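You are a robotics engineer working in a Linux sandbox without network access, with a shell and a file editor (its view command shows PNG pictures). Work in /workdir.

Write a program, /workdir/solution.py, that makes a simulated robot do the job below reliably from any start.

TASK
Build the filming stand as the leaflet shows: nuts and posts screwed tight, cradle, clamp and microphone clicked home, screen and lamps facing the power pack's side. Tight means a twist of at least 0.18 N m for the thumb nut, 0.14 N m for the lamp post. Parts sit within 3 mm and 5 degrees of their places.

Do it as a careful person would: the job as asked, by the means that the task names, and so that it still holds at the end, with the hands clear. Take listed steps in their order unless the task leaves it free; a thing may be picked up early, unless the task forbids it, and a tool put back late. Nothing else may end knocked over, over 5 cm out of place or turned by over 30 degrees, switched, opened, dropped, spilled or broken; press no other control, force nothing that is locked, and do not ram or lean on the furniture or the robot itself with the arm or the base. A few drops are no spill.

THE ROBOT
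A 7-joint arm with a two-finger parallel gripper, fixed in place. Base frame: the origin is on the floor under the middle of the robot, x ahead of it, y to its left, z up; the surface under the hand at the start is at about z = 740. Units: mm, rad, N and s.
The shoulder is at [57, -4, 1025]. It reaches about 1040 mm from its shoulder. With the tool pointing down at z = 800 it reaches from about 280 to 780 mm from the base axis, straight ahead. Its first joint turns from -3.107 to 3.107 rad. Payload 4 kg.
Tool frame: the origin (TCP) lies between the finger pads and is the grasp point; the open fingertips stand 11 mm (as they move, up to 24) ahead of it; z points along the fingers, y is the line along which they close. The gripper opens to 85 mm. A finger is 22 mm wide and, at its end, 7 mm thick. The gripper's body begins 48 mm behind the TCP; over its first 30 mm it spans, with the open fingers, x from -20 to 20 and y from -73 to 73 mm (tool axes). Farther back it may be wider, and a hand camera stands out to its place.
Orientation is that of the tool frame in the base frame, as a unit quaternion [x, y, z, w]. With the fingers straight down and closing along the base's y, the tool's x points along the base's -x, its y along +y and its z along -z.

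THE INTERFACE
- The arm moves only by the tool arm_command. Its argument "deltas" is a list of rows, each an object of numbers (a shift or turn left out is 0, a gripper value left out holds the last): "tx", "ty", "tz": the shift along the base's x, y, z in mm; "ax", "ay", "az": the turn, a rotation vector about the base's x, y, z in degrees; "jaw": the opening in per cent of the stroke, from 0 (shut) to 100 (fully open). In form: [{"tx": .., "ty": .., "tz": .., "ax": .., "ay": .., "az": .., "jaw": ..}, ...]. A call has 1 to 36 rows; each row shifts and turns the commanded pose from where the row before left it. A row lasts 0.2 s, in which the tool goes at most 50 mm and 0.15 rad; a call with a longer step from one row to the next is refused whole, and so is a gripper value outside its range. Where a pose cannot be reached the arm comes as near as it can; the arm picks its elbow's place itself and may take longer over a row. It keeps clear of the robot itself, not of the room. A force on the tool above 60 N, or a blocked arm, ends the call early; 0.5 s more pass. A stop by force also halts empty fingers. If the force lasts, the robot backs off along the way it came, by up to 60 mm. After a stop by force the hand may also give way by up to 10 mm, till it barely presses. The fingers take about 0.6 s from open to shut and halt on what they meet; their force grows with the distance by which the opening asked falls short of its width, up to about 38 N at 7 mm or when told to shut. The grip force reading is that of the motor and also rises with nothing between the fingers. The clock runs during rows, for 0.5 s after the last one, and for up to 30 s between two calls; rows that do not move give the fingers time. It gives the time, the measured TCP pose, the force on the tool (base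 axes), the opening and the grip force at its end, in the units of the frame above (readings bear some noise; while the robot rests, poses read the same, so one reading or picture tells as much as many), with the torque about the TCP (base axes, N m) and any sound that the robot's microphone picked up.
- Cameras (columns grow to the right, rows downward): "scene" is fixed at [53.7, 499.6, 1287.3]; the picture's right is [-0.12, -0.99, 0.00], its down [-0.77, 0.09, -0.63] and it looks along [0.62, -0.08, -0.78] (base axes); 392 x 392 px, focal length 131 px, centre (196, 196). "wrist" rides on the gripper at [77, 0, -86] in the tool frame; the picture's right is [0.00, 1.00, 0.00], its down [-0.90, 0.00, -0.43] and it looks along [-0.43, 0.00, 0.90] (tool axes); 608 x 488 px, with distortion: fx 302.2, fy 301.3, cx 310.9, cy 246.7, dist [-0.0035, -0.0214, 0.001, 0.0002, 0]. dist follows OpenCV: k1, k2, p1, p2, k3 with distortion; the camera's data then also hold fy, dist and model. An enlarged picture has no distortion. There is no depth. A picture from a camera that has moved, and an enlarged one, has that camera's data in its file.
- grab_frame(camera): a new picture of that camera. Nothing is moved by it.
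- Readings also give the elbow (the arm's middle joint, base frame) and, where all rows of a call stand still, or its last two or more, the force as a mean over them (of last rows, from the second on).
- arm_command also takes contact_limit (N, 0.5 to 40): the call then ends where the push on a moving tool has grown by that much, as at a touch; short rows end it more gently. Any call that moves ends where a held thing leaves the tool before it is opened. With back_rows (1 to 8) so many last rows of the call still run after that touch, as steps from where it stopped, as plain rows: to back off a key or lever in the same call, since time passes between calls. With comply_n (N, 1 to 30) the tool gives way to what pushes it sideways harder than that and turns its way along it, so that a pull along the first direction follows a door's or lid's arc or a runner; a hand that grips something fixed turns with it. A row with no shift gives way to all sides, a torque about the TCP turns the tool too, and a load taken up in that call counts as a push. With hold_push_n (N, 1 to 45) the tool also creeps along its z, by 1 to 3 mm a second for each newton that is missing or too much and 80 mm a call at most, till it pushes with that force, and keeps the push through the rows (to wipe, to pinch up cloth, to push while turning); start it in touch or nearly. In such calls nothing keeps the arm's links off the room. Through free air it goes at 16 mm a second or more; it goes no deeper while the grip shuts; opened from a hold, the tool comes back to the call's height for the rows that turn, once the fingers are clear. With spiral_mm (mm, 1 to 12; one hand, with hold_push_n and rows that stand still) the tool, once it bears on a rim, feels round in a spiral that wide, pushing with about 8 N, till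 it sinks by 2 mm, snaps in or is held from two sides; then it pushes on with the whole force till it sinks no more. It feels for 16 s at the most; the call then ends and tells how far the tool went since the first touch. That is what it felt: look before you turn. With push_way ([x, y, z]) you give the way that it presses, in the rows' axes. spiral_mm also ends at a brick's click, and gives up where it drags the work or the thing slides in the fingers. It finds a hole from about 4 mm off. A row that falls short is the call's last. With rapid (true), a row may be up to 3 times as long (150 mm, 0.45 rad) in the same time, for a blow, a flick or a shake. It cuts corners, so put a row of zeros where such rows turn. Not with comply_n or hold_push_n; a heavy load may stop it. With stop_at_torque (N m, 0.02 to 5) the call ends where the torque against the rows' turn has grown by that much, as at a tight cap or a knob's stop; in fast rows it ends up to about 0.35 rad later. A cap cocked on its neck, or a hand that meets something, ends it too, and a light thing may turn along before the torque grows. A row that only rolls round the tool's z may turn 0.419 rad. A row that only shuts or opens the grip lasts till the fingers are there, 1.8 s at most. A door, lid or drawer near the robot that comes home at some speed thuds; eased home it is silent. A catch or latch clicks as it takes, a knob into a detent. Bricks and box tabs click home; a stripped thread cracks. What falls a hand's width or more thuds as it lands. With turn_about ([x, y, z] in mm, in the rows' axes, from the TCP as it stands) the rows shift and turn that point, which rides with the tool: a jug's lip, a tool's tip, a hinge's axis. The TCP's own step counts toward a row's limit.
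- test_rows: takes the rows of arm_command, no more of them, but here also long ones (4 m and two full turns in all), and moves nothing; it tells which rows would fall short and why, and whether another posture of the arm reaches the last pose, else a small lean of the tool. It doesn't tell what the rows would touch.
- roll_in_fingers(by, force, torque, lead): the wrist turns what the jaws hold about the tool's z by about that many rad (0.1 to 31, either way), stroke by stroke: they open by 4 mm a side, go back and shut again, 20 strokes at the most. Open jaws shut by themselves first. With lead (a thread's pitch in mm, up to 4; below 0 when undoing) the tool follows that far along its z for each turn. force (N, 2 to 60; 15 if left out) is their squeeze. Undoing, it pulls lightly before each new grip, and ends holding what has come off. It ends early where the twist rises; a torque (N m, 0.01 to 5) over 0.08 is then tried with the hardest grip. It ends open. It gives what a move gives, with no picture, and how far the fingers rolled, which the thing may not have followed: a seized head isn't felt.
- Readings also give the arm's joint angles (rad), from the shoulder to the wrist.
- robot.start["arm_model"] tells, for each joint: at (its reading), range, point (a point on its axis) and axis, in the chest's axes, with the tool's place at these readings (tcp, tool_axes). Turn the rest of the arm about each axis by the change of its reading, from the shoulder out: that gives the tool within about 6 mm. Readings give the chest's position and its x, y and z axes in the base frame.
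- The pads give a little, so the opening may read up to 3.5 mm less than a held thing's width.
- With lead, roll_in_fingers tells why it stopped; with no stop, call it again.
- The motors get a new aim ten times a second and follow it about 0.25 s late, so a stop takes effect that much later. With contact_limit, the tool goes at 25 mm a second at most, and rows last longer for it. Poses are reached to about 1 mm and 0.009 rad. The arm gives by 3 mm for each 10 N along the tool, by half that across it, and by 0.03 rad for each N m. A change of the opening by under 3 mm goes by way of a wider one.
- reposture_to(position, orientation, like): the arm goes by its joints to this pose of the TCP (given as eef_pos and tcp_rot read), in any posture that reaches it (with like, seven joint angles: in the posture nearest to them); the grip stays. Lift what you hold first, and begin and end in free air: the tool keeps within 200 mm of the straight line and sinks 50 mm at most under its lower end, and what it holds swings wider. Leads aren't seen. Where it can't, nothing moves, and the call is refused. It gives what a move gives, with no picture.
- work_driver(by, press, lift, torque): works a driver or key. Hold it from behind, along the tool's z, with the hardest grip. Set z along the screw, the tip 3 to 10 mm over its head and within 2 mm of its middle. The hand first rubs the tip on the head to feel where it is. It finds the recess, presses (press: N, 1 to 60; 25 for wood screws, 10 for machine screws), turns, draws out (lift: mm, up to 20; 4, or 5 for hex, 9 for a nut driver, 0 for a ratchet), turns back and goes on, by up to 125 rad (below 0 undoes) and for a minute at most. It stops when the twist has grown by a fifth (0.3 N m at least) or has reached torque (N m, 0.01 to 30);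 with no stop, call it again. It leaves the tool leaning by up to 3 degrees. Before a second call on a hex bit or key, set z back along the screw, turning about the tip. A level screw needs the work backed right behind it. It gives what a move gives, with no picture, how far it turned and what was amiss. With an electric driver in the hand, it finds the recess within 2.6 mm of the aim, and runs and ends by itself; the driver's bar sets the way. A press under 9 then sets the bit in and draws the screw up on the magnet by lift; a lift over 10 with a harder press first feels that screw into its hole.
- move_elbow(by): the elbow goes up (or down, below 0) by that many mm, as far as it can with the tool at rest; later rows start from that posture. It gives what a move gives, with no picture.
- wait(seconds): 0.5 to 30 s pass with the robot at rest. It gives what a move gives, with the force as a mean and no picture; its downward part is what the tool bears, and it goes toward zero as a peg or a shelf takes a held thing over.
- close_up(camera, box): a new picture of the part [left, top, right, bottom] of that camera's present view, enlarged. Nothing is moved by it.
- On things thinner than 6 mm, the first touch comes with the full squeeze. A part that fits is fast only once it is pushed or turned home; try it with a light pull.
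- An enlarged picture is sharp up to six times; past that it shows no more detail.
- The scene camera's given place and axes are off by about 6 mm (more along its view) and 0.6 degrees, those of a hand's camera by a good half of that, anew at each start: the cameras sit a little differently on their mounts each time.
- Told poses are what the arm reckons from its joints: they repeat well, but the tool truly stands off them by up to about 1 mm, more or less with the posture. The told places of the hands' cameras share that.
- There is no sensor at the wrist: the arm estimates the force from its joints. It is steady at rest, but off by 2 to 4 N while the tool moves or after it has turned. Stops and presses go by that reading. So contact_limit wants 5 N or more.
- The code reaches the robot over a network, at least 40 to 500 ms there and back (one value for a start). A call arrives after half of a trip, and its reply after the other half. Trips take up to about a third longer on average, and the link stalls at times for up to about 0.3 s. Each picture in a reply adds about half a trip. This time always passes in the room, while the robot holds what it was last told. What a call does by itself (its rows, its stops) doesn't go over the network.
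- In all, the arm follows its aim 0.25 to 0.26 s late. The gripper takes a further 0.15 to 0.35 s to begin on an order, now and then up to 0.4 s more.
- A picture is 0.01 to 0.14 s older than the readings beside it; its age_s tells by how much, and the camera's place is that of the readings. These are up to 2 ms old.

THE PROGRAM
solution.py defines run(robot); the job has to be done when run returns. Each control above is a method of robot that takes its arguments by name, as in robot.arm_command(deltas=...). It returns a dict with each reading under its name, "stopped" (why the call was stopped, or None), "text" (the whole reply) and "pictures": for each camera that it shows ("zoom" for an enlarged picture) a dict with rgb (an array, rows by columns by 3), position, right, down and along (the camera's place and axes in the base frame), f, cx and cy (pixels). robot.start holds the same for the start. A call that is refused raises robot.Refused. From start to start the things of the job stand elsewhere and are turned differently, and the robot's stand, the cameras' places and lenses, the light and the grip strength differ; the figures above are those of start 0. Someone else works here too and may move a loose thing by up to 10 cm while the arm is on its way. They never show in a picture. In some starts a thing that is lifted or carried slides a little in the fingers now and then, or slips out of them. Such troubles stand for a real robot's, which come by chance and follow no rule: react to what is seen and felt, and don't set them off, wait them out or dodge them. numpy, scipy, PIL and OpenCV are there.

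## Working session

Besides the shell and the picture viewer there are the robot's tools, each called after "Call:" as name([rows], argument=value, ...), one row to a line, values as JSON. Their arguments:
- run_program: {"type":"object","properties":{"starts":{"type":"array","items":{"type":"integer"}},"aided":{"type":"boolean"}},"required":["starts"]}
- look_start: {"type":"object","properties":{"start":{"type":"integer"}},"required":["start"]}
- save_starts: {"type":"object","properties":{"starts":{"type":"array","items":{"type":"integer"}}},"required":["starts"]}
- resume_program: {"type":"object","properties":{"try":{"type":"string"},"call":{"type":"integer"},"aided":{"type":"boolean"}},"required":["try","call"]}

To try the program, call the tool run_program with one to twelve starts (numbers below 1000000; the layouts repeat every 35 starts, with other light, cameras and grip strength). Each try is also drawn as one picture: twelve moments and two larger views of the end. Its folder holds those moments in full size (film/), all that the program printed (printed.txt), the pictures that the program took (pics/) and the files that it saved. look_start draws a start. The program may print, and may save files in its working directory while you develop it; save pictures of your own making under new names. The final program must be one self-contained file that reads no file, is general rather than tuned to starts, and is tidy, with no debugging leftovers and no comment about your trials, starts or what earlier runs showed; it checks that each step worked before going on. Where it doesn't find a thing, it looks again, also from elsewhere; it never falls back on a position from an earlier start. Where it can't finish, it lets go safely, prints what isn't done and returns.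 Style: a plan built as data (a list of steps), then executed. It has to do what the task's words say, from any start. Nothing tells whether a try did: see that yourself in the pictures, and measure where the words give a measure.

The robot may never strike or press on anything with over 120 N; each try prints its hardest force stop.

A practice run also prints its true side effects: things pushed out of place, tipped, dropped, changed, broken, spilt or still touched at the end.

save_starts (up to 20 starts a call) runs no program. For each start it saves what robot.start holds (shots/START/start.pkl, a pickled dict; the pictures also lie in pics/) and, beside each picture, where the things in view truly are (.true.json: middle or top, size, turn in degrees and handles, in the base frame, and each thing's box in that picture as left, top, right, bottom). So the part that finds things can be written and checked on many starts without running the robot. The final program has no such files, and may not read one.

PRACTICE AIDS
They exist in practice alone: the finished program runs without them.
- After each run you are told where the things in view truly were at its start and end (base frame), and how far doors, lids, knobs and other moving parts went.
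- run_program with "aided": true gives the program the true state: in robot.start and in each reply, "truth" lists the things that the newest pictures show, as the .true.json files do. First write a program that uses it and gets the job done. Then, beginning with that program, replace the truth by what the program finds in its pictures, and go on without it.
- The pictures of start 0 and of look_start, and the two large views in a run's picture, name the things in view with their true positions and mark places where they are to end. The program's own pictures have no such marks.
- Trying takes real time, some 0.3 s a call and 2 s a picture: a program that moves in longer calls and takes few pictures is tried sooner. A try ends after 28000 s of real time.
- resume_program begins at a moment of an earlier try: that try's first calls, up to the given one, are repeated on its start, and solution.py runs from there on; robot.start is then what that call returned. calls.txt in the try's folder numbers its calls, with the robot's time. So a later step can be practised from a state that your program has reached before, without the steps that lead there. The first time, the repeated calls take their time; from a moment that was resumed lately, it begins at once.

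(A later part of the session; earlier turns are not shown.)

```bash
cd /workdir && sed -n 520,770p src/f_builder.py; cat src/g_plan.py
```

```text
            seats = [self.seat_of(step) @ twin for twin in kind.twins]
            rise = step.depth if part.on_stand else 15 if part.holder else 0.5
            direct = fitting_grasp(self.scene, part, seats, rise)
            self.close_on(part, direct or choose_regrasp(self.scene, part, seats, rise), views)
            if direct:
                return part
            self.set_down(self.grasp.goal)
        raise Trouble(f"the {kind.name} can't be brought into a good grasp")

    def make_room(self, step):
        """Sets aside the loose parts that stand where this step's part goes, or would be caught under it."""
        shape, seat = KINDS[step.kind].shape, self.seat_of(step)
        column = [(shape, shift(z=-drop) @ seat) for drop in np.arange(0, seat[2, 3] - self.scene.level, 10)]

        def hinders(part):
            return gap(column[:1], [part.body]) < 2 if part.holder else gap(column, [part.body]) < 10

        for name in sorted({part.kind.name for part in self.scene.loose() if hinders(part)} - {step.kind}):
            for _ in range(KINDS[name].count):
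                if any(hinders(part) for part in self.scene.loose(name)):
                    part, views = self.find(KINDS[name], column)
                    self.close_on(part, choose_regrasp(self.scene, part, [], 15), views)
                    self.set_down(self.grasp.goal)

    # ------------------------------------------------------------ fitting

    def seat_of(self, step):
        base = self.built[step.base]
        guide = base if base.kind.period >= 180 else self.built["foot"]
        return shift(*carry(base.pose, step.seat)) @ turn(z=heading(guide.pose[:3, 0]))

    def goal_of(self, step):
        """That one of the seat's like poses which the grasp was chosen for."""
        seats = [self.seat_of(step) @ twin for twin in KINDS[step.kind].twins]
        return max(seats, key=lambda seat: seat[:3, 0] @ self.grasp.goal[:3, 0])

    def aim(self, step, doubting):
        """Brings the part just above its seat, with both measured in the same pictures."""
        arm, scene, base = self.arm, self.scene, self.built[step.base]
        views = []
        self.travel(self.over(self.goal_of(step), max(step.depth + 28, scene.level + 75 - self.seat_of(step)[2, 3])))
        for height in (step.depth + 7, step.depth + 3):
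            views.append(self.look_past_part(self.goal_of(step)))
            scene.measure(self.built["foot"], views, 2, 0, spin=0.1)
            scene.measure(base, views, 1.2, slide=0.5 if step.tippy else 0.25, spin=1 if step.tippy else 0.05)
            match, share = scene.match(base, views[-1:])
            if doubting and share > 0.12 and match < 0.3:
                raise Trouble(f"the {step.base} has moved")
            arm.move(self.over(self.goal_of(step), height), 5, contact_limit=7)
            self.feel_part()
        arm.pose = arm.measured()

    def probe(self, step):
        """Finds the way into a base that tips easily, by light touches under which it must stay still. Tells the goal."""
        arm, base = self.arm, self.built[step.base]

        def lean():
            view = self.look_past_part(goal)
            seen = settle(*base.body, [view], 4, self.scene.screens(base.body, [view], base))
            return length(difference(seen, base.pose)[:2])

        for aside in ((0, 0), (0, 0.8), (1.2, 0.4), (-1.2, 0.4), (0, -0.8), (2.4, 0.2), (-2.4, 0.2)):
            goal = self.seat_of(step) @ shift(*aside) @ inverse(self.seat_of(step)) @ self.goal_of(step)
            touched = self.lower(goal, step.depth + np.arange(6 if any(aside) else 3, -11, -2.0), 5)
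            leaning = lean()  #dev
            log("  probe", aside, touched, leaning)  #dev
            if not touched and lean() < 2:
                return goal
            arm.move(self.over(goal, step.depth + 6), 4)
        raise Trouble(f"the {step.kind} did not go in")

    def insert(self, step):
        """Lowers the part onto its seat or its thread; where it bears on a rim, it feels for the way in.

        Tells whether it was felt to be home; if not, it is far enough in to sink home when let go.
        """
        arm = self.arm
        goal = self.probe(step) if step.tippy else self.goal_of(step)

        def home():
            return "snap" in arm.heard if step.click else self.height_over(goal) < step.thread + 1.8

        def entered():
            return not step.fast and self.height_over(goal) < step.depth - 8

        entry = np.arange(step.depth + 3, max(step.depth - 6, step.thread + 3), -1.5) - 14 * step.tippy
        self.lower(goal, [*entry, *np.arange(entry[-1] - 3, step.thread + 3, -4), *(step.thread + np.arange(3, -5, -1.5))])
        if not home():
            self.look_past_part(goal)
        for width in (2, 3.5):
            if not home() and not step.tippy and not (entered() and width > 2):
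                arm.stay(8, hold_push_n=22 if step.click else 9, spiral_mm=width, push_way=[0, 0, -1])
                log("  spiral", difference(arm.measured() @ self.in_hand, goal), state(arm))  #dev
                self.feel_part()
        if not (home() or entered()):
            raise Trouble(f"the {step.kind} did not go in")
        return home()

    def run_down(self, step):
        """Spins the part most of the way down its thread, in long strokes with a light grip."""
        arm, width = self.arm, self.grasp.grip.width
        bottom = (self.seat_of(step) @ self.grasp.hold)[2, 3]
        left = 360 * step.thread / PITCH - 100
        for _ in range(12):
            begin = polar(arm.pose)[3]
            stroke = min(left, begin + 337)
            arm.roll(stroke, PITCH * stroke / 360, stop_at_torque=0.3)
            left -= begin - polar(arm.pose)[3]
            log("  stroke", left, self.height_over(self.seat_of(step)), state(arm))  #dev
            arm.stay(opening=width + 9)
            back = 30 * int(((-22 if left > 20 else -90) - polar(arm.pose)[3]) / 30)
            arm.roll(-back, arm.pose[2, 3] - bottom - 0.5 - PITCH * left / 360)
            if left <= 20:
                return
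            arm.stay(opening=width - 5)

    def tighten(self, step):
        """Turns the part on till its twist stops the wrist, then firms it up by as much as that reading may err."""
        def stops(by, torque):
            reply = self.arm.call("roll_in_fingers", by=by, force=25, torque=torque, lead=PITCH)
            log("  rolled", by, torque, self.height_over(self.seat_of(step)), state(self.arm))  #dev
            return "torque asked" in reply["text"]

        stopped = 0
        for _ in range(6):
            if stops(1 if stopped % 2 else 8, step.twist + 0.05):
                stopped += 1
                if stops(0.7, step.twist + 0.15) or stopped == 2:
                    return
            else:
                stopped = 0
        raise Trouble(f"the {step.kind} does not get tight")

    def is_seated(self, step, part, slack):
        """Whether the part's pose is its seat, within slack mm."""
        miss = part.middle - carry(self.seat_of(step), part.kind.shape.middle)
        turned = wrapped(heading(part.pose[:3, 0]) - heading(self.built["foot"].pose[:3, 0]), part.kind.period or 1)
        if length(miss) < 30: log("  seated", step.name, miss, turned, angle_between(part.pose[:3, 2], UP))  #dev
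        return length(miss) < slack and angle_between(part.pose[:3, 2], UP) < 2 + slack and (abs(turned) < 1 + slack or step.thread > 0)

    def check(self, step, part, views):
        """Whether the part sits at its seat: plainly by these views, or else by close ones from two sides."""
        def sits(least, slack, **freedom):
            seat = part.pose
            good = (self.scene.measure(part, views, 3, least, spin=3, **freedom) >= least and self.is_seated(step, part, slack))
            self.scene.place(part, seat)
            return good

        if views and not part.kind.two_faced and sits(PLAIN, 2.5):
            return True
        views = self.look_round(part, 110)
        self.scene.measure(self.built["foot"], views, 3, 0.5)
        return sits(0.3, 5) if step.fast else sits(PRESENT, 3, rise=3, tilt=2)

    def fit_part(self, step, doubting):
        """Fits the held part and lets go of it. Tells a view of it, if it was felt to be home."""
        part, self.arm.heard = self.held, ""
        self.aim(step, doubting)
        home = self.insert(step)
        part.holder, part.upset = self.built[step.base], True
        try:
            if step.thread:
                self.run_down(step)
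                self.tighten(step)
        finally:
            self.let_go(self.goal_of(step))
        return [self.arm.picture(part.corners, 15)] if home else []

    def attempt(self, step):
        fresh = self.held is None
        if fresh:
            self.make_room(step)
        part = self.held or self.take(step)
        views = self.fit_part(step, fresh) if self.held else []
        part.holder, part.upset = self.built[step.base], False
        if not self.check(step, part, views):
            part.upset = True
            raise Trouble(f"the {step.name} does not sit right")
        part.fitted = True
        self.built[step.name] = part

    def inspect(self, views):
        """Goes over the stand; a step whose part has left its seat counts as undone, with all that rests on it."""
        for step in self.plan:
            part = self.built.get(step.name)
            if not part or step.locked or step.thread or self.scene.match(part, views)[1] < 0.15:
                continue
            if not self.check(step, part, views):
                log("  UNDONE", step.name)  #dev
                part.upset = True
                for each in (part, *self.scene.riders(part)):
                    each.fitted = False
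                self.built = {name: thing for name, thing in self.built.items() if thing.fitted}

    def recover(self, step, regrasp):
        """Gets the hand into free air and looks for what may have changed."""
        arm, part = self.arm, self.held
        arm.pause()
        slipped = self.has_slipped()
        if slipped:
            self.held = None
            self.scene.forget(part)
            self.scene.former[part.kind] += [self.grasp.origin, self.grasp.goal, shift(z=step.depth / 2) @ self.grasp.goal]
        if self.held:
            self.lift([(step.depth + 10) * UP])
        else:
            self.draw_back()
        views = self.find_stand()
        if slipped:
            self.seek(part.middle)
        self.inspect(views)
        if self.held and (regrasp or not self.grasp.direct or step is not self.undone[0]):
            self.put_back()

    @property
    def undone(self):
        return [step for step in self.plan if step.name not in self.built]

    def build(self):
        """Works off the plan's first undone step, again and again, till a last look over the stand finds none."""
        tries, trouble = Counter(), None
        while self.undone:
            step = self.undone[0]
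            tries[step.name] += 1
            if tries[step.name] > 9 or isinstance(trouble, Impasse):
                raise trouble or Trouble(f"the {step.name} does not stay in its place")
            try:
                if trouble:
                    self.recover(step, tries[step.name] % 3 == 1)
                if not trouble: save(self)  #dev
                trouble = None
                log("STEP", self.undone[0].name)  #dev
                self.attempt(self.undone[0])
                if not self.undone:
                    save(self)  #dev
                    self.inspect(self.find_stand())
            except Trouble as new:
                log("TROUBLE", new)  #dev
                trouble = new

    def withdraw(self):
        """Puts back what the hand still holds, and raises the hand clear of the work."""
        if self.held and not self.has_slipped():
            with suppress(Trouble):
                self.lift([30 * UP])
                self.put_back()
        if self.held:
            self.arm.ease(shift(z=self.scene.level - lowest(self.load(self.arm.pose))) @ self.arm.pose, 7)
            self.let_go(self.arm.pose @ self.in_hand)
        self.arm.move(drawn_in(shift(z=max(0.0, self.scene.level + 330 - self.arm.pose[2, 3])) @ self.arm.pose, 700))


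# ---------------------------------------------------------------- the leaflet's steps

SIDES = (("left", -1), ("right", 1))
PLAN = [
    Step("remote", "remote", "foot", (55, -36, 14), 5),
    Step("power pack", "power pack", "foot", (-30, -36, 14), 6),
    *[Step(f"{side} spacer", "spacer", "foot", (94 * sign, 28, 14), 58, locked=True) for side, sign in SIDES],
    Step("cross bar", "cross bar", "foot", (0, 28, 49), 23, locked=True),
    *[Step(f"{side} thumb nut", "thumb nut", "foot", (94 * sign, 28, 57), 15, thread=7.5, twist=0.18)
      for side, sign in SIDES],
    *[Step(f"{side} lamp post", "lamp post", "cross bar", (148 * sign, 0, 8), 9, thread=3.7, twist=0.14)
      for side, sign in SIDES],
    Step("cradle", "cradle", "cross bar", (0, 0, 8), 7, click=True),
    *[Step(f"{side} lamp", "lamp", f"{side} lamp post", (0, 0, 45), 11) for side, _ in SIDES],
    *[Step(f"{side} filter", "filter", f"{side} lamp", (0, -15.2, 4), 44, tippy=True) for side, _ in SIDES],
    Step("phone", "phone", "cradle", (0, 0, 5), 40, locked=True),
    Step("clamp", "clamp", "cradle", (0, 0, 62), 8, click=True),
    Step("microphone", "microphone", "clamp", (0, 0, 15), 9, click=True),
    Step("windscreen", "windscreen", "microphone", (0, 0, 22), 18),
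]


def run(robot):
    robot = Spy(robot)  #dev
    builder = Builder(robot, PLAN)
    try:
        if not restore(builder):  #dev
            builder.arm.unfold()  #dedent
            builder.find_foot()  #dedent
            builder.survey()  #dedent
        builder.build()
    except Trouble as trouble:
        print(f"Not done: {', '.join(step.name for step in builder.undone)} ({trouble})")
    with suppress(Trouble):
        builder.withdraw()
```

```bash
cd /workdir && cat src/e_scene.py
```

```text
# ---------------------------------------------------------------- what is known of the table

PRESENT, PLAIN = 0.4, 0.55  # shares of a matching outline: from where a thing may be there, and where it plainly is


@dataclass(eq=False)
class Thing:
    """holder: what it sits in or on; upset: it may lie at any slant; bad_grasps: tool poses that failed on it."""
    kind: Kind
    pose: np.ndarray
    holder: object = None
    fitted: bool = False
    upset: bool = False
    bad_grasps: list = field(default_factory=list)

    @property
    def on_stand(self):
        return self.holder is not None and self.holder.fitted

    @property
    def body(self):
        return self.kind.shape, self.pose

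    @property
    def middle(self):
        return carry(self.pose, self.kind.shape.middle)

    @property
    def corners(self):
        return carry(self.pose, self.kind.shape.corners)


def levelled(thing):
    """The thing's pose without a tilt that is too slight to be believed."""
    pose, middle = thing.pose, shift(*thing.middle)
    return middle @ turn_onto(pose[:3, 2], UP) @ inverse(middle) @ pose if angle_between(pose[:3, 2], UP) < 2.5 else pose


def gap(bodies, others, enough=25.0):
    """The least distance between two sets of bodies, (shape, pose) each; enough, if it is more."""
    for shape, pose in bodies:
        for other, other_pose in others:
            between = inverse(pose) @ other_pose
            if length(carry(between, other.middle) - shape.middle) - shape.radius - other.radius < enough:
                for one, points in ((shape, carry(between, other.skin)), (other, carry(inverse(between), shape.skin))):
                    near = points[np.maximum(one.low - points, points - one.high).max(axis=1) < enough]
                    enough = min(enough, one.distance(near).min(initial=enough))
    return enough


def is_clear(bodies, others, margin=0.3):
    return all(gap([body], [other], margin) >= margin for other in others for body in bodies)


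def passes(bodies, way, others):
    """Whether the bodies can be shifted through these offsets and keep 2 mm, or the gap they have, from the others."""
    stops = np.vstack([np.linspace(a, b, int(length(b - a) / 10) + 2)[1:] for a, b in zip([0 * UP, *way], way)])
    swept = [(shape, shift(*stop) @ pose) for stop in stops for shape, pose in bodies]
    return all(is_clear(swept, [other], gap(bodies, [other], 2.4) - 0.5) for other in others)


def lowest(bodies):
    return min(carry(pose, shape.corners)[:, 2].min() for shape, pose in bodies)


def hand(pose, *openings):
    fingers = [(FINGER, pose @ finger) for opening in openings for finger in finger_poses(min(opening, FULL_OPENING))]
    return fingers + [(PALM, pose)]


class Scene:
    """level is the table's height, front the heading of the foot's long side; former holds the last poses of lost things."""

    def __init__(self):
        self.level = 740.0
        self.front = 0.0
        self.ground = None
        self.things = []
        self.former = {kind: [] for kind in KINDS.values()}

    def named(self, name):
        return [thing for thing in self.things if thing.kind.name == name]

    def loose(self, name=None):
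        """The parts that are still to be fitted."""
        return [part for part in self.things if part.kind.grips and not part.fitted and name in (None, part.kind.name)]

    def lacks(self, name):
        return len(self.named(name)) < KINDS[name].count

    def bodies(self, *apart):
        return [thing.body for thing in self.things if thing not in apart]

    def riders(self, thing):
        """All that sits in or on the thing."""
        return [each for rider in self.things if rider.holder is thing for each in (rider, *self.riders(rider))]

    def place(self, thing, pose):
        for rider in self.riders(thing):
            rider.pose = pose @ inverse(thing.pose) @ rider.pose
        thing.pose = pose

    def forget(self, thing):
        """Drops the thing and its riders from what is known, and tells them."""
        gone = [thing, *self.riders(thing)]
        self.things = [other for other in self.things if other not in gone]
        for each in gone:
            self.former[each.kind] = [each.pose]
        return gone

    def screens(self, body, views, *apart):
        """The bodies that may stand between this one and the camera."""
        shape, pose = body
        sights = np.vstack([np.linspace(carry(pose, shape.middle), view.pose[:3, 3], 20) for view in views])
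        return [(other, at) for other, at in self.bodies(*apart)
                if other.distance(carry(inverse(at), sights)).min() < shape.radius + 5]

    def whole(self, thing):
        """The thing's shape together with all that sits on it."""
        riders = [rider for rider in self.riders(thing) if not rider.upset]
        solids = [solid.moved(inverse(thing.pose) @ rider.pose) for rider in riders for solid in rider.kind.shape.solids]
        return Shape(thing.kind.shape.solids + solids, 2.5) if riders else thing.kind.shape

    def match(self, thing, views):
        """The share of the thing's outline that lies on edges in the views, and the share of it that they show."""
        screens = self.screens(thing.body, views, thing)
        matches, shares = np.transpose([edge_match(*thing.body, view, screens) for view in views])
        return np.average(matches, weights=shares + 1e-6), shares.mean()

    def measure(self, thing, views, reach, least=PRESENT, **freedom):
        """Corrects the pose of a thing and its riders by the views, unless it matches them by under least."""
        shape, before = self.whole(thing), thing.pose
        if not thing.kind.period and abs(before[2, 2]) > 0.9:
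            freedom["spin"] = 0
        screens = self.screens((shape, before), views, thing, *self.riders(thing))
        self.place(thing, settle(shape, before, views, reach, screens, **freedom))
        match, share = self.match(thing, views)
        log("   measure", thing.kind.name, len(views), difference(thing.pose, before), match, self.match(thing, views[-1:]), snap(views[-1], (shape, thing.pose), screens))  #dev
        if match < least or share < 0.12:
            self.place(thing, before)
        return match

    def is_gone(self, thing, views):
        """Whether the views show the thing's place without it."""
        match, share = self.match(thing, views)
        return (share > 0.3 and match < PLAIN and self.measure(thing, views, 1.5, PLAIN) < PLAIN
                and self.measure(thing, views, 4, PLAIN) < PRESENT)

    def tell_front(self, thing, views):
        """Turns the thing's pose round if the views show its marks on the other side."""
        screens = self.screens(thing.body, views, thing)
        poses = [settle(thing.kind.shape, thing.pose @ turn(z=angle), views, 2, screens) for angle in (0, 180)]
        log("   front", thing.kind.name, [round(likeness(thing.kind.shape, pose, views, screens), 2) for pose in poses], brief(poses[0]))  #dev
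        thing.pose = max(poses, key=lambda pose: likeness(thing.kind.shape, pose, views, screens))

    def review(self, views, middle, radius):
        """Checks the loose parts near middle against the views; forgets those that are gone, and tells them."""
        gone = []
        for part in self.loose():
            if part in self.things and not part.upset and length(part.middle - middle) < radius:
                block_gone = part.holder and not part.on_stand and self.is_gone(part.holder, views)
                if self.is_gone(part, views):
                    gone += self.forget(part.holder if block_gone else part)
        return [thing for thing in gone if thing.kind.grips]

    def sightings(self, shape, stance, period, views, middle, radius):
        """Poses, with their scores, in which the views show the shape within radius of middle."""
        found = []
        for view in views:
            for pose in candidates(shape, stance, period, view, middle, radius, 3):
                pose = settle(shape, pose, [view], search_step(shape))
                known = any(length(pose[:3, 3] - other[:3, 3]) < 2 and (period < 360 or pose[:3, 0] @ other[:3, 0] > 0)
                            for _, other in found)
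                if not known and likeness(shape, pose, [view]) > 0.3:
                    showing = [v for v in views if v is view or v.shows(pose[None, :3, 3])[0]]
                    pose = settle(shape, pose, showing, 2.0)
                    found.append((likeness(shape, pose, showing, self.screens((shape, pose), showing)), pose))
        return found

    def scan(self, groups, views, middle, radius):
        """Looks for those of the groups that are missing, and notes what it finds."""
        found = [(score, pose, group) for group in groups if self.lacks(group.lowest) for score, pose in self.sightings(
            group.shape, shift(z=self.level), group.period, views, middle, radius)]
        for score, pose, group in sorted(found, key=lambda item: -item[0]):
            things = [Thing(KINDS[name], pose @ at) for name, at in group.unseen + group.members]
            if score > 0.42 and self.lacks(group.lowest) and gap([(group.shape, pose)], self.bodies(), 0) > -2:
                log("   found", group.members[0][0], score, brief(pose))  #dev
                self.things.append(things[0])
                for thing in sorted(things[1:], key=lambda t: -likeness(*t.body, views, [things[0].body])):
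                    if self.lacks(thing.kind.name):
                        thing.holder = things[0]
                        self.things.append(thing)
                if group.lowest == "cradle block" and self.lacks("cradle"):
                    self.scan_cradle(things[0], views)

    def scan_cradle(self, block, views):
        """Notes the cradle, whose pins stand in or on its block."""
        found = [sighting for height in (0, -CRADLE.low[2]) for sighting in self.sightings(
            CRADLE, shift(z=self.level + CRADLE_BLOCK.high[2] + height), 180, views, block.middle, 70)
            if gap([(CRADLE, sighting[1])], self.bodies(block), 0) > -3]
        score, pose = max(found, key=lambda item: item[0], default=(0, None))
        log("   scan for cradle", [(round(s, 2), brief(p)) for s, p in sorted(found, key=lambda i: -i[0])[:4]])  #dev
        if score > 0.38:
            self.things.append(Thing(KINDS["cradle"], pose, block))

    def search(self, kind, views, middle, radius, guesses=()):
        """Where, at any slant, the views may show a missing part: pairs of evidence and thing, the likeliest first."""
        shape, sieve = kind.shape, Sieve(kind, views, middle, self.bodies())
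        spread, centre = (4, 4, 4, 9, 9, 9 if kind.period else 0), shift(*shape.middle)
        tried, found = [], []

        def weigh(pose):
            if any(kind.is_near(pose, other, 1.5 * sieve.step) and kind.alike(pose, other, 12) for other in tried):
                return
            tried.append(pose)
            screens = self.screens((shape, pose), views)
            for reach in (1.6 * sieve.step + 1, 2):
                pose = fit(shape, pose, views, spread, reach, screens, pose @ centre)
            part = Thing(kind, pose, upset=True)
            depth, nearest = min(((gap([part.body], [thing.body], 0), thing) for thing in self.things), key=lambda item: item[0])
            if depth < -2 and pose[2, 2] > 0.97 and (nearest.fitted or not nearest.kind.grips):
                depth, part.holder = 0, nearest
            if not any(kind.is_near(pose, twin.pose, 8) for twin in self.named(kind.name)):
                sunk = -min(depth, lowest([part.body]) - self.level)
                found.append((sieve.evidence(pose, screens) + pose[2, 2] / 80 - max(sunk - 3, 0) / 40, part))
                found.sort(key=lambda item: -item[0])

        rough = [sieve.ranged(*glimpse, view, self.level)
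                 for view in views for glimpse in sieve.glimpses(view, middle, radius)]
        for pose in [*guesses, *[pose for _, pose in sorted(rough, key=lambda item: -item[0])]]:
            if len(tried) < 22 + radius / 10 and sum(kind.is_near(pose, other, radius / 10) for other in tried) < 9:
                weigh(pose)
        for _ in range(2 if found else 0):
            best = found[0][1].pose
            for angles in np.vstack([angle * np.eye(3) for angle in (0, 180, 90, -90)]):
                weigh(best @ centre @ turn(*angles) @ inverse(centre))
        return found

    def pin_down(self, part, views):
        """Finds an upset part's pose anew in close views; tells whether it is there, and drops it if not."""
        pile = [part, *self.riders(part)]
        for thing in self.things:
            if not (thing.holder or thing.upset) and gap([thing.body], [part.body], 40) < 40:
                self.measure(thing, views, 2, PLAIN)
        self.things = [thing for thing in self.things if thing not in pile]
        for evidence, found in self.search(part.kind, views, part.middle, 25, [part.pose])[:1]:
            log("   pinned", part.kind.name, evidence, brief(found.pose), found.holder and found.holder.kind.name, snap(views[-1], found.body))  #dev
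            if evidence > 0.12 and self.match(found, views)[0] > 0.48:
                self.things += pile
                self.place(part, levelled(found))
                part.holder = found.holder
                for rider in pile[1:]:
                    if self.match(rider, views)[0] < PRESENT:
                        self.forget(rider)
        return part in self.things

    def note_ground(self):
        """Notes the stretch of table that the known things stand on."""
        self.ground = ConvexHull(np.vstack([thing.corners[:, :2] for thing in self.things if thing.kind.name != "leaflet"]))

    def rests(self, part, poses):
        """Those of the poses in which the part finds room on the table, each shifted to its handiest place there."""
        ground, shape = self.ground, part.kind.shape
        places = np.stack(np.meshgrid(*map(np.arange, ground.min_bound, ground.max_bound, (8, 8)), [self.level]), axis=-1)[:, :, 0]
        taken = self.bodies(part, *self.riders(part)) + [(BAR_ROOM, foot.pose) for foot in self.named("foot")]
        room = np.min([other.distance(carry(inverse(at), places.reshape(-1, 3) + height * UP))
                       for other, at in taken for height in (5, 60)], axis=0).reshape(places.shape[:2])
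        inland = -(places[..., :2] @ ground.equations[:, :2].T + ground.equations[:, 2]).max(axis=-1)
        room = np.minimum(room, 2 * inland - 20)
        out = np.linalg.norm((places - SHOULDER)[..., :2], axis=-1)
        effort = np.maximum(np.abs(out - 560) - 90, 0) / 2 + np.linalg.norm(places - part.middle, axis=-1) / 30
        found, half = [], int(shape.radius / 8) + 1
        for pose in poses:
            pose = shift(*-carry(pose, shape.middle)[:2], -lowest([(shape, pose)])) @ pose
            outline = cv2.convexHull((carry(pose, shape.corners)[:, :2] / 8 + half).round().astype(np.int32))
            margin = cv2.erode(room, cv2.fillConvexPoly(np.zeros((2 * half + 1,) * 2, np.uint8), outline, 1))
            roomy = margin > 10
            if roomy.any():
                found.append(shift(*places[roomy][(np.minimum(margin, 55) - effort)[roomy].argmax()]) @ pose)
        return found
```

```bash
cd /workdir && cat src/a_geometry.py src/b_models.py
```

```text
"""Builds the filming stand of the leaflet with a one-armed robot and its wrist camera.

Every thing is known as a small solid model. Its pose is found by laying the model's
outline on the edges in the pictures. PLAN lists the leaflet's steps; run() works it off.
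Lengths are in mm and angles in degrees; a pose is a 4 x 4 matrix.
"""
from collections import Counter
from contextlib import suppress
from copy import copy
from dataclasses import dataclass, field
from functools import cached_property

import cv2
import numpy as np
from numpy.lib.stride_tricks import sliding_window_view
from scipy import sparse
from scipy.spatial import ConvexHull
from scipy.spatial.distance import cdist
from scipy.spatial.transform import Rotation


# ---------------------------------------------------------------- poses

UP = np.array([0.0, 0.0, 1.0])


def shift(x=0.0, y=0.0, z=0.0):
    pose = np.eye(4)
    pose[:3, 3] = x, y, z
    return pose


def turn(x=0.0, y=0.0, z=0.0):
    """The pose that turns by this rotation vector."""
    pose = np.eye(4)
    pose[:3, :3] = cv2.Rodrigues(np.radians([x, y, z]).astype(float))[0]
    return pose


def inverse(pose):
    back = np.eye(4)
    back[:3, :3] = pose[:3, :3].T
    back[:3, 3] = -pose[:3, 3] @ pose[:3, :3]
    return back


def carry(pose, points):
    """Points given in the pose's own frame, in the outer frame."""
    return np.asarray(points, float) @ pose[:3, :3].T + pose[:3, 3]


def rotation_vector(pose):
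    return Rotation.from_matrix(pose[:3, :3]).as_rotvec(degrees=True)


def difference(pose, origin):
    """Shift and rotation vector, in the outer axes, that lead from origin to pose."""
    return np.r_[pose[:3, 3] - origin[:3, 3], rotation_vector(pose @ inverse(origin))]


def heading(vector):
    return float(np.degrees(np.arctan2(vector[1], vector[0])))


def wrapped(angle, period=360.0):
    return (angle + period / 2) % period - period / 2


def angle_between(a, b):
    return float(np.degrees(np.arctan2(np.linalg.norm(np.cross(a, b)), np.dot(a, b))))


def turn_onto(a, b):
    """The least turn that brings the direction a onto b."""
    axis = np.cross(a, b)
    return turn(*(axis / length(axis) if length(axis) > 1e-9 else np.array([1.0, 0, 0])) * angle_between(a, b))


def length(vector):
    return float(np.linalg.norm(vector))


def thinned(rows, count):
    """At most count of the rows, evenly spread."""
    return rows if len(rows) <= count else rows[((np.arange(count) + 0.5) * len(rows) / count).astype(int)]


# ---------------------------------------------------------------- solid models

class Solid:
    """A convex piece of a thing. A mark (a hole or a print) is a flat piece on a surface."""

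    def __init__(self, corners, colour=None, mark=False, drawn=True):
        self.corners = np.asarray(corners, float)
        self.colour, self.mark, self.drawn = colour, mark, drawn
        hull = ConvexHull(self.corners)
        self.planes = hull.equations[np.unique(hull.equations.round(4), axis=0, return_index=True)[1]]
        self.triangles = self.corners[hull.simplices]
        self.normals = hull.equations[:, :3]
        self.edges = [(*self.corners[np.delete(hull.simplices[i], k)], self.normals[i], self.normals[j])
                      for i, neighbours in enumerate(hull.neighbors) for k, j in enumerate(neighbours)
                      if drawn and j > i and self.normals[i] @ self.normals[j] < 0.9999]

    def moved(self, pose):
        return Solid(carry(pose, self.corners), self.colour, self.mark, self.drawn)

    def hides(self, points, eye):
        """Which of the points lie behind or within this piece, seen from the eye."""
        height = points @ self.planes[:, :3].T + self.planes[:, 3] + 0.03
        rise = (eye - points) @ self.planes[:, :3].T
        crossing = -height / np.where(np.abs(rise) < 1e-9, 1e-9, rise)
        enters = np.where(rise <= -1e-9, crossing, 0).max(axis=1)
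        leaves = np.where(rise > -1e-9, crossing, 1).min(axis=1)
        return np.maximum(enters, 0) < leaves


class Shape:
    """A thing's pieces, with sample points on their edges and on their faces."""

    def __init__(self, solids, spacing):
        self.solids = solids
        corners = np.vstack([s.corners for s in solids])
        self.corners = corners[ConvexHull(corners).vertices]
        self.low, self.high = corners.min(axis=0), corners.max(axis=0)
        self.middle = (self.low + self.high) / 2
        self.radius = np.linalg.norm(corners - self.middle, axis=1).max()
        self._sample_edges(spacing)
        self._sample_faces()
        self.skin = np.vstack([corners, self.points, self.spots, *[s.corners.mean(axis=0) for s in solids]])

    def _sample_edges(self, spacing):
        rows = []
        for solid in self.solids:
            for a, b, one, other in solid.edges:
                span = length(b - a)
                if span < 0.3:
                    continue
                count = max(1, round(span / spacing))
                rows += [np.r_[a + (b - a) * (i + 0.5) / count, (b - a) / count, one, other] for i in range(count)]
        self.points, self.strokes, self.one_side, self.other_side = np.split(np.array(rows), 4, axis=1)
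        self.sharp = (self.one_side * self.other_side).sum(axis=1) < 0.8

    def _sample_faces(self, count=500):
        solids = [s for s in self.solids if s.colour] or self.solids
        triangles = np.vstack([s.triangles for s in solids])
        areas = np.linalg.norm(np.cross(triangles[:, 1] - triangles[:, 0], triangles[:, 2] - triangles[:, 0]), axis=1)
        chosen = np.searchsorted(np.cumsum(areas) / areas.sum(), (np.arange(count) + 0.5) / count)
        shares = np.random.default_rng(0).dirichlet([1, 1, 1], count)
        self.spots = (triangles[chosen] * shares[:, :, None]).sum(axis=1)
        self.spot_normals = np.vstack([s.normals for s in solids])[chosen]
        self.spot_colours = np.array([s.colour for s in solids for _ in s.normals])[chosen]

    def hides(self, points, eye):
        hidden = np.zeros(len(points), bool)
        for solid in self.solids:
            hidden[~hidden] = solid.hides(points[~hidden], eye)
        return hidden

    def outline(self, eye):
        """Points and strokes of the edges that are seen from the eye."""
        sight = eye - self.points
        one = (sight * self.one_side).sum(axis=1) > 0
        other = (sight * self.other_side).sum(axis=1) > 0
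        drawn = np.flatnonzero((one != other) | (one & self.sharp))
        drawn = drawn[~self.hides(self.points[drawn], eye)]
        return self.points[drawn], self.strokes[drawn]

    def surface(self, eye):
        """Points and colours of the faces that are seen from the eye."""
        facing = np.flatnonzero(((eye - self.spots) * self.spot_normals).sum(axis=1) > 0)
        facing = facing[~self.hides(self.spots[facing], eye)]
        return self.spots[facing], self.spot_colours[facing]

    def distance(self, points):
        """About how far the points are from the thing; never more than they truly are."""
        return np.min([(points @ s.planes[:, :3].T + s.planes[:, 3]).max(axis=1)
                       for s in self.solids if not s.mark], axis=0)


def box(xs, ys, zs, colour=None):
    return Solid([(x, y, z) for x in xs for y in ys for z in zs], colour)


def slab(long, wide, corner, zs, colour=None):
    """A box about the z axis with rounded upright edges."""
    arc = np.radians(np.linspace(0, 90, 5))
    return Solid([(sx * (long / 2 - corner * (1 - np.cos(a))), sy * (wide / 2 - corner * (1 - np.sin(a))), z)
                  for sx in (-1, 1) for sy in (-1, 1) for a in arc for z in zs], colour)


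def lathe(profile, colour=None, at=(0.0, 0.0), sides=24, mark=False):
    """An upright round piece with this list of (radius, height)."""
    angles = np.arange(sides) * 2 * np.pi / sides
    return Solid([(at[0] + r * np.cos(a), at[1] + r * np.sin(a), z) for r, z in profile for a in angles], colour, mark)


def disc(radius, z, colour=None, at=(0.0, 0.0), sides=24):
    return lathe([(radius, z - 0.1), (radius, z + 0.1)], colour, at, sides, mark=True)


def lid(long, wide, z, colour):
    return Solid(box((-long / 2, long / 2), (-wide / 2, wide / 2), (z - 0.1, z + 0.1)).corners, colour, drawn=False)


def mirrored(solids, axis=0):
    """The pieces together with their mirror images."""
    flip = np.eye(4)
    flip[axis, axis] = -1
    return list(solids) + [s.moved(flip) for s in solids]



# ---------------------------------------------------------------- the things
# A thing's origin lies in the middle of the face that it finally rests on; its front is at -y.

FOOT = Shape([slab(229.8, 129.8, 12, (0, 14), "plain"),
              *mirrored([lathe([(3.8, 14), (3.8, 70.7), (2.8, 71.7)], at=(94, 28))]),
              *[s.moved(shift(-30, -36)) for s in mirrored([*mirrored([box((15, 43.5), (15.7, 18.5), (14, 19.6))], 1),
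                                                           box((40.7, 43.5), (-18.5, 18.5), (14, 19.6))])],
              lathe([(18.4, 14), (18.4, 18.8)], at=(55, -36)), disc(15.7, 18.8, at=(55, -36))], 3.0)
REMOTE = Shape([lathe([(14.9, 0), (14.9, 14.8)], "yellow"), disc(7.3, 14.8, "grey")], 1.5)
PACK = Shape([slab(79.8, 29.8, 5, (0, 23.9), "teal"), box((-19, 19), (-3, 3), (23.8, 24))], 2.0)
SPACER = Shape([lathe([(10.95, 0), (10.95, 34.8)], "grey"), disc(4.6, 34.8, "dark"), disc(4.6, 0, "dark")], 1.5)
BAR = Shape([slab(326, 30, 8, (0, 7.8), "red"),
             *mirrored([lathe([(2.9, 8), (2.9, 16), (2.0, 17)], at=(148, 0)),
                        *[disc(radius, z, at=(x, 0)) for radius, x in ((4.5, 94), (4.15, 40)) for z in (0, 7.8)]])], 3.0)
NUT = Shape([lathe([(13.9, 5), (13.9, 14.9)], "yellow", sides=12), lathe([(7.8, 0), (7.8, 5)]),
             disc(4.25, 14.9, "dark", sides=12), disc(4.7, 0)], 1.5)
POST = Shape([lathe([(11.45, 0), (11.45, 44.6)], "dark", sides=12), lathe([(4, 44.6), (4, 53), (2.45, 55.5)]),
              disc(3.6, 0)], 1.5)
CRADLE = Shape([slab(138, 22, 4, (0, 5), "dark"),
                *mirrored([box((61, 65.3), (-8.6, 8.6), (5, 45), "dark"),
                           *mirrored([box((55, 65.3), (4.6, 8.6), (5, 45), "dark")], 1),
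                           lathe([(2.7, -7), (3.7, -5.5), (3.7, 0)], at=(40, 0), sides=12)])], 2.0)
LAMP = Shape([slab(56, 26, 3, (0, 47.8), "grey"), box((-28, 28), (-19.6, -13), (0, 4)),
              *mirrored([box((25.6, 28), (-17, -13.4), (4, 42.3)), box((22, 28), (-19.6, -17), (4, 42.3))]),
              disc(4.3, 0)], 1.5)
PHONE = Shape([piece.moved(shift(z=28.4) @ turn(x=90)) for piece in (
    slab(119.8, 56.8, 6.5, (-4, 4), "any"), box((-2.8, 0.8), (-12, 14), (4, 4.1)), box((53.5, 55.1), (-7, 8), (4, 4.1)),
    *[lathe([(5.4, -4.5), (5.4, -4.4)], at=(x, 15.4)) for x in (-34.2, -48.2)])], 2.0)
FILTER = Shape([box((-24.8, 24.8), (-1.15, 1.15), (0, 43), "wood"),
                box((-10.8, 10.8), (-1.15, 1.15), (42, 58.2), "wood")], 1.5)
CLAMP = Shape([slab(49.8, 17.4, 2, (0, 4.5), "dark"), *mirrored([box((-24, 24), (4.4, 8.7), (-8, 0), "dark")], 1),
               lathe([(7.7, 4.5), (7.7, 15)], "yellow"), disc(5.5, 15, "dark")], 1.5)
MICROPHONE = Shape([lathe([(9.4, 0), (9.4, 22)], "any"), lathe([(8, 22), (8, 36), (5.55, 40)], "grey"),
                    lathe([(2.7, -9), (3.8, -7.5), (3.8, 0)])], 1.5)
WINDSCREEN = Shape([lathe([(14.9, 0), (14.9, 23.8), (7.7, 31.2)], "blue"), disc(8.4, 0)], 1.5)

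BAR_REST = Shape([slab(200, 50, 3, (0, 3), "dark"), *mirrored([box((57, 63), (-25, 25), (3, 11), "dark")])], 3.0)
CRADLE_BLOCK = Shape([slab(175, 50, 4, (0, 12), "wood"), lid(170, 26, 12, "any")], 2.5)
PHONE_BLOCK = Shape([slab(150, 50, 3, (0, 6), "wood"), box((-67.2, 67.2), (-10.2, 10.2), (6, 20), "wood"),
                     box((-62, 62), (-5.3, 5.3), (19.9, 20.1))], 2.5)
FILTER_BLOCK = Shape([slab(160, 50, 3, (0, 6), "wood"),
                      *mirrored([box((10.6, 73.4), (-7, 7), (6, 20), "wood"), box((15.6, 68.4), (-2.1, 2.1), (19.9, 20.1))])], 2.5)
PUCK = Shape([lathe([(19.95, 0), (19.95, 13.9)], "wood")], 1.5)
BAR_ROOM = Shape([box((-185, 185), (0, 52), (0, 150))], 20.0)
LEAFLET = Shape([box((-210, 210), (0, 297), (0, 1)).moved(shift(z=4) @ turn(x=60.5))], 8.0)

# A finger, from the middle of its pad's tip, and the rest of the hand, in the tool's frame.
PAD = Shape([box((-11, 11), (0, 1.45), (-36.8, 0)), box((-11, 11), (1.45, 6.5), (-36.8, 0))], 1.5)
LINKS = Shape([box((-7.5, 7.5), (6.6, 13), (-42, -6)), box((-19.5, 19.5), (1.6, 14), (-62, -38)),
               Solid([(x, y, z) for x in (-14, 14) for y, z in ((12, -40), (32, -43), (34, -60), (12, -60))])], 4.0)
FINGER = Shape(PAD.solids + LINKS.solids, 4.0)
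PALM = Shape([box((-20, 20), (-72, 72), (-100, -50)), lathe([(38, -100), (46, -140), (46, -330)], sides=12),
              box((62, 98), (-14, 14), (-120, -80)), box((-56, -30), (-17, 17), (-122, -76)),
              box((30, 82), (-46, 46), (-170, -135))], 8.0)


def fingertip(opening):
    """How far the fingertips stand ahead of the TCP; they swing on an arc."""
    return np.sqrt(57.15 ** 2 - (opening / 2 - 5.5) ** 2) - 32.4


def finger_poses(opening):
    return [turn(z=side) @ shift(0, opening / 2, fingertip(opening)) for side in (0, 180)]


@dataclass(eq=False)
class Grip:
    """The fingers close on this point of a part, along one of these ways, their tips depth beyond it.

    A grip that costs MAKESHIFT is good for moving the part, but not for fitting it.
    """
    point: tuple
    depth: float
    width: float
    ways: list
    cost: float = 0.0


@dataclass(eq=False)
class Kind:
    """A sort of thing. After a turn by period about its z it is the same again (0: it is round)."""
    name: str
    shape: Shape
    period: float
    grips: tuple = ()
    count: int = 1
    two_faced: bool = False
    threaded: bool = False

    @property
    def twins(self):
        return [turn(z=angle) for angle in range(0, 360, self.period or 15)]

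    def alike(self, poses, pose, angle):
        """Whether it is turned the same in the poses as in that one, within the angle."""
        along_x, _, along_z = np.moveaxis((poses[..., :3, :3] * pose[:3, :3]).sum(axis=-2), -1, 0)
        along_x = {360: along_x, 180: np.abs(along_x)}.get(self.period, 1)
        return np.minimum(along_x, along_z) > np.cos(np.radians(angle))

    def is_near(self, pose, other, distance):
        return length(carry(pose, self.shape.middle) - carry(other, self.shape.middle)) < distance

    @property
    def can_stand(self):
        return self.stances[0][2, 2] > 0.9

    @cached_property
    def stances(self):
        """The poses in which it can rest on the level z = 0."""
        corners, centre = self.shape.corners, self.shape.spots.mean(axis=0)
        planes = ConvexHull(corners).equations
        depths = -(planes[:, :3] @ centre + planes[:, 3])
        sides = [turn(z=90 + angle)[:3, 0] for angle in range(0, max(self.period, 1), 90)]
        found = []
        for way in (-UP, *sides, UP):
            face = np.argmax(planes[:, :3] @ way / depths)
            pose = shift(z=-planes[face, 3]) @ turn_onto(planes[face, :3], -UP)
            placed = carry(pose, corners)
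            sole = cv2.minAreaRect(placed[placed[:, 2] < 0.3, :2].astype(np.float32))[1]
            if min(sole) > 0.12 * depths[face] and max(sole) > 0.4 * depths[face]:
                found.append(pose)
        return found


ALL_ROUND, ON_FLATS, LENGTHWISE, CROSSWISE = ([turn(z=angle)[:3, 0] for angle in range(first, 360, step)]
                                              for first, step in ((0, 15), (15, 30), (0, 180), (90, 180)))
ENDWISE = [UP, -UP]
MAKESHIFT = 40


def makeshift(depth, width, ways, *points):
    return [Grip(point, depth, width, ways, MAKESHIFT) for point in points]


KINDS = {kind.name: kind for kind in [
    Kind("foot", FOOT, 360),
    Kind("leaflet", LEAFLET, 360),
    Kind("bar rest", BAR_REST, 180),
    Kind("cradle block", CRADLE_BLOCK, 180),
    Kind("phone block", PHONE_BLOCK, 180),
    Kind("filter block", FILTER_BLOCK, 180),
    Kind("microphone block", PUCK, 0),
    Kind("remote", REMOTE, 0, (Grip((0, 0, 11), 3.5, 30, ALL_ROUND), *makeshift(7, 14.8, ENDWISE, (0, 0, 7.4)))),
    Kind("power pack", PACK, 180, (Grip((0, 0, 17), 8, 30, CROSSWISE), *makeshift(6, 79.8, LENGTHWISE, (0, 0, 12)),
                                   *makeshift(6, 30, CROSSWISE, (-25, 0, 12), (25, 0, 12)),
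                                   *makeshift(6, 24, ENDWISE, (0, 0, 12)))),
    Kind("spacer", SPACER, 0, (Grip((0, 0, 25), 10, 22, ALL_ROUND), *makeshift(6, 22, ALL_ROUND, (0, 0, 8)),
                               *makeshift(6, 34.8, ENDWISE, (0, 0, 17.4))), 2),
    Kind("cross bar", BAR, 180, (Grip((0, 0, 4), 7, 30, CROSSWISE), *makeshift(7, 30, CROSSWISE, (-28, 0, 4), (28, 0, 4)))),
    Kind("thumb nut", NUT, 30, (Grip((0, 0, 10), 6, 27, ON_FLATS), *makeshift(6, 14.9, ENDWISE, (0, 0, 7.45))), 2, threaded=True),
    Kind("lamp post", POST, 30, (Grip((0, 0, 33), 11, 22.2, ON_FLATS), *makeshift(6, 22.2, ON_FLATS, (0, 0, 10))), 2, threaded=True),
    Kind("cradle", CRADLE, 180, (Grip((0, 0, 2.5), 1.7, 22, CROSSWISE),
                                 *makeshift(8, 10.3, LENGTHWISE, (-60.15, 0, 28), (60.15, 0, 28)),
                                 *makeshift(4, 22, CROSSWISE, (-28, 0, 2.5), (28, 0, 2.5)),
                                 *makeshift(6, 5, ENDWISE, (0, 0, 2.5)))),
    Kind("lamp", LAMP, 360, (Grip((0, 0, 36), 10, 56, LENGTHWISE), Grip((0, 0, 36), 10, 26.4, CROSSWISE, 12),
                             *makeshift(6, 56, LENGTHWISE, (0, 0, 14)), *makeshift(6, 47.8, ENDWISE, (0, 0, 23.9))), 2, True),
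    Kind("phone", PHONE, 360, (*[Grip((x, 0, 44), 11, 8, CROSSWISE, abs(x) / 2) for x in (0, -24, 24, -36, 36)],
                               *makeshift(8, 8, CROSSWISE, (-44, 0, 42), (44, 0, 42), (-44, 0, 14), (44, 0, 14)),
                               *makeshift(6, 56.8, ENDWISE, (0, 0, 28.4), (-38, 0, 28.4), (38, 0, 28.4))), 1, True),
    Kind("filter", FILTER, 180, (Grip((0, 0, 52), 5.5, 2.3, CROSSWISE), Grip((0, 0, 51), 5.5, 21.6, LENGTHWISE, 30),
                                 *makeshift(5, 49.6, LENGTHWISE, (0, 0, 10), (0, 0, 32)),
                                 *makeshift(5, 58.2, ENDWISE, (0, 0, 29.1))), 2, True),
    Kind("clamp", CLAMP, 180, (Grip((0, 0, 0), 5, 17.4, CROSSWISE), Grip((0, 0, 2), 5, 49.8, LENGTHWISE, 20),
                               *makeshift(6, 23, ENDWISE, (0, 0, 3.5)))),
    Kind("microphone", MICROPHONE, 0, (Grip((0, 0, 14), 8, 18.8, ALL_ROUND), *makeshift(6, 49, ENDWISE, (0, 0, 15.5)))),
    Kind("windscreen", WINDSCREEN, 0, (Grip((0, 0, 15), 8, 30, ALL_ROUND), *makeshift(8, 31.2, ENDWISE, (0, 0, 15.6)))),
]}


@dataclass(eq=False)
class Group:
    """What is looked for as one, from afar: things at their poses above a point of the table.

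    sheen: pieces that stand for how the light shows on them.
    """
    members: tuple
    period: float
    unseen: tuple = ()
    sheen: tuple = ()

    @property
    def lowest(self):
        return (self.unseen + self.members)[0][0]

    @cached_property
    def shape(self):
        spacing = max(1.5, max(KINDS[name].shape.radius for name, _ in self.members) / 35)
        solids = [solid.moved(pose) for name, pose in self.members for solid in KINDS[name].shape.solids]
        return Shape([*solids, *self.sheen], spacing)


def alone(name, *sheen):
    return Group(((name, shift(z=-KINDS[name].shape.low[2])),), KINDS[name].period, sheen=sheen)


FIXTURES = [Group((("cross bar", shift(z=11)),), 180, (("bar rest", shift()),)),
            Group((("phone block", shift()), ("phone", shift(z=6))), 360),
            Group((("filter block", shift()), ("filter", shift(-42, 0, 6)), ("filter", shift(42, 0, 6))), 180),
            Group((("microphone block", shift()), ("microphone", shift(z=14))), 0),
            alone("cradle block")]
SINGLES = [*map(alone, ("remote", "power pack", "spacer", "thumb nut", "lamp post", "clamp", "windscreen")),
           alone("lamp", lid(55, 25, 47.8, "white"))]
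```

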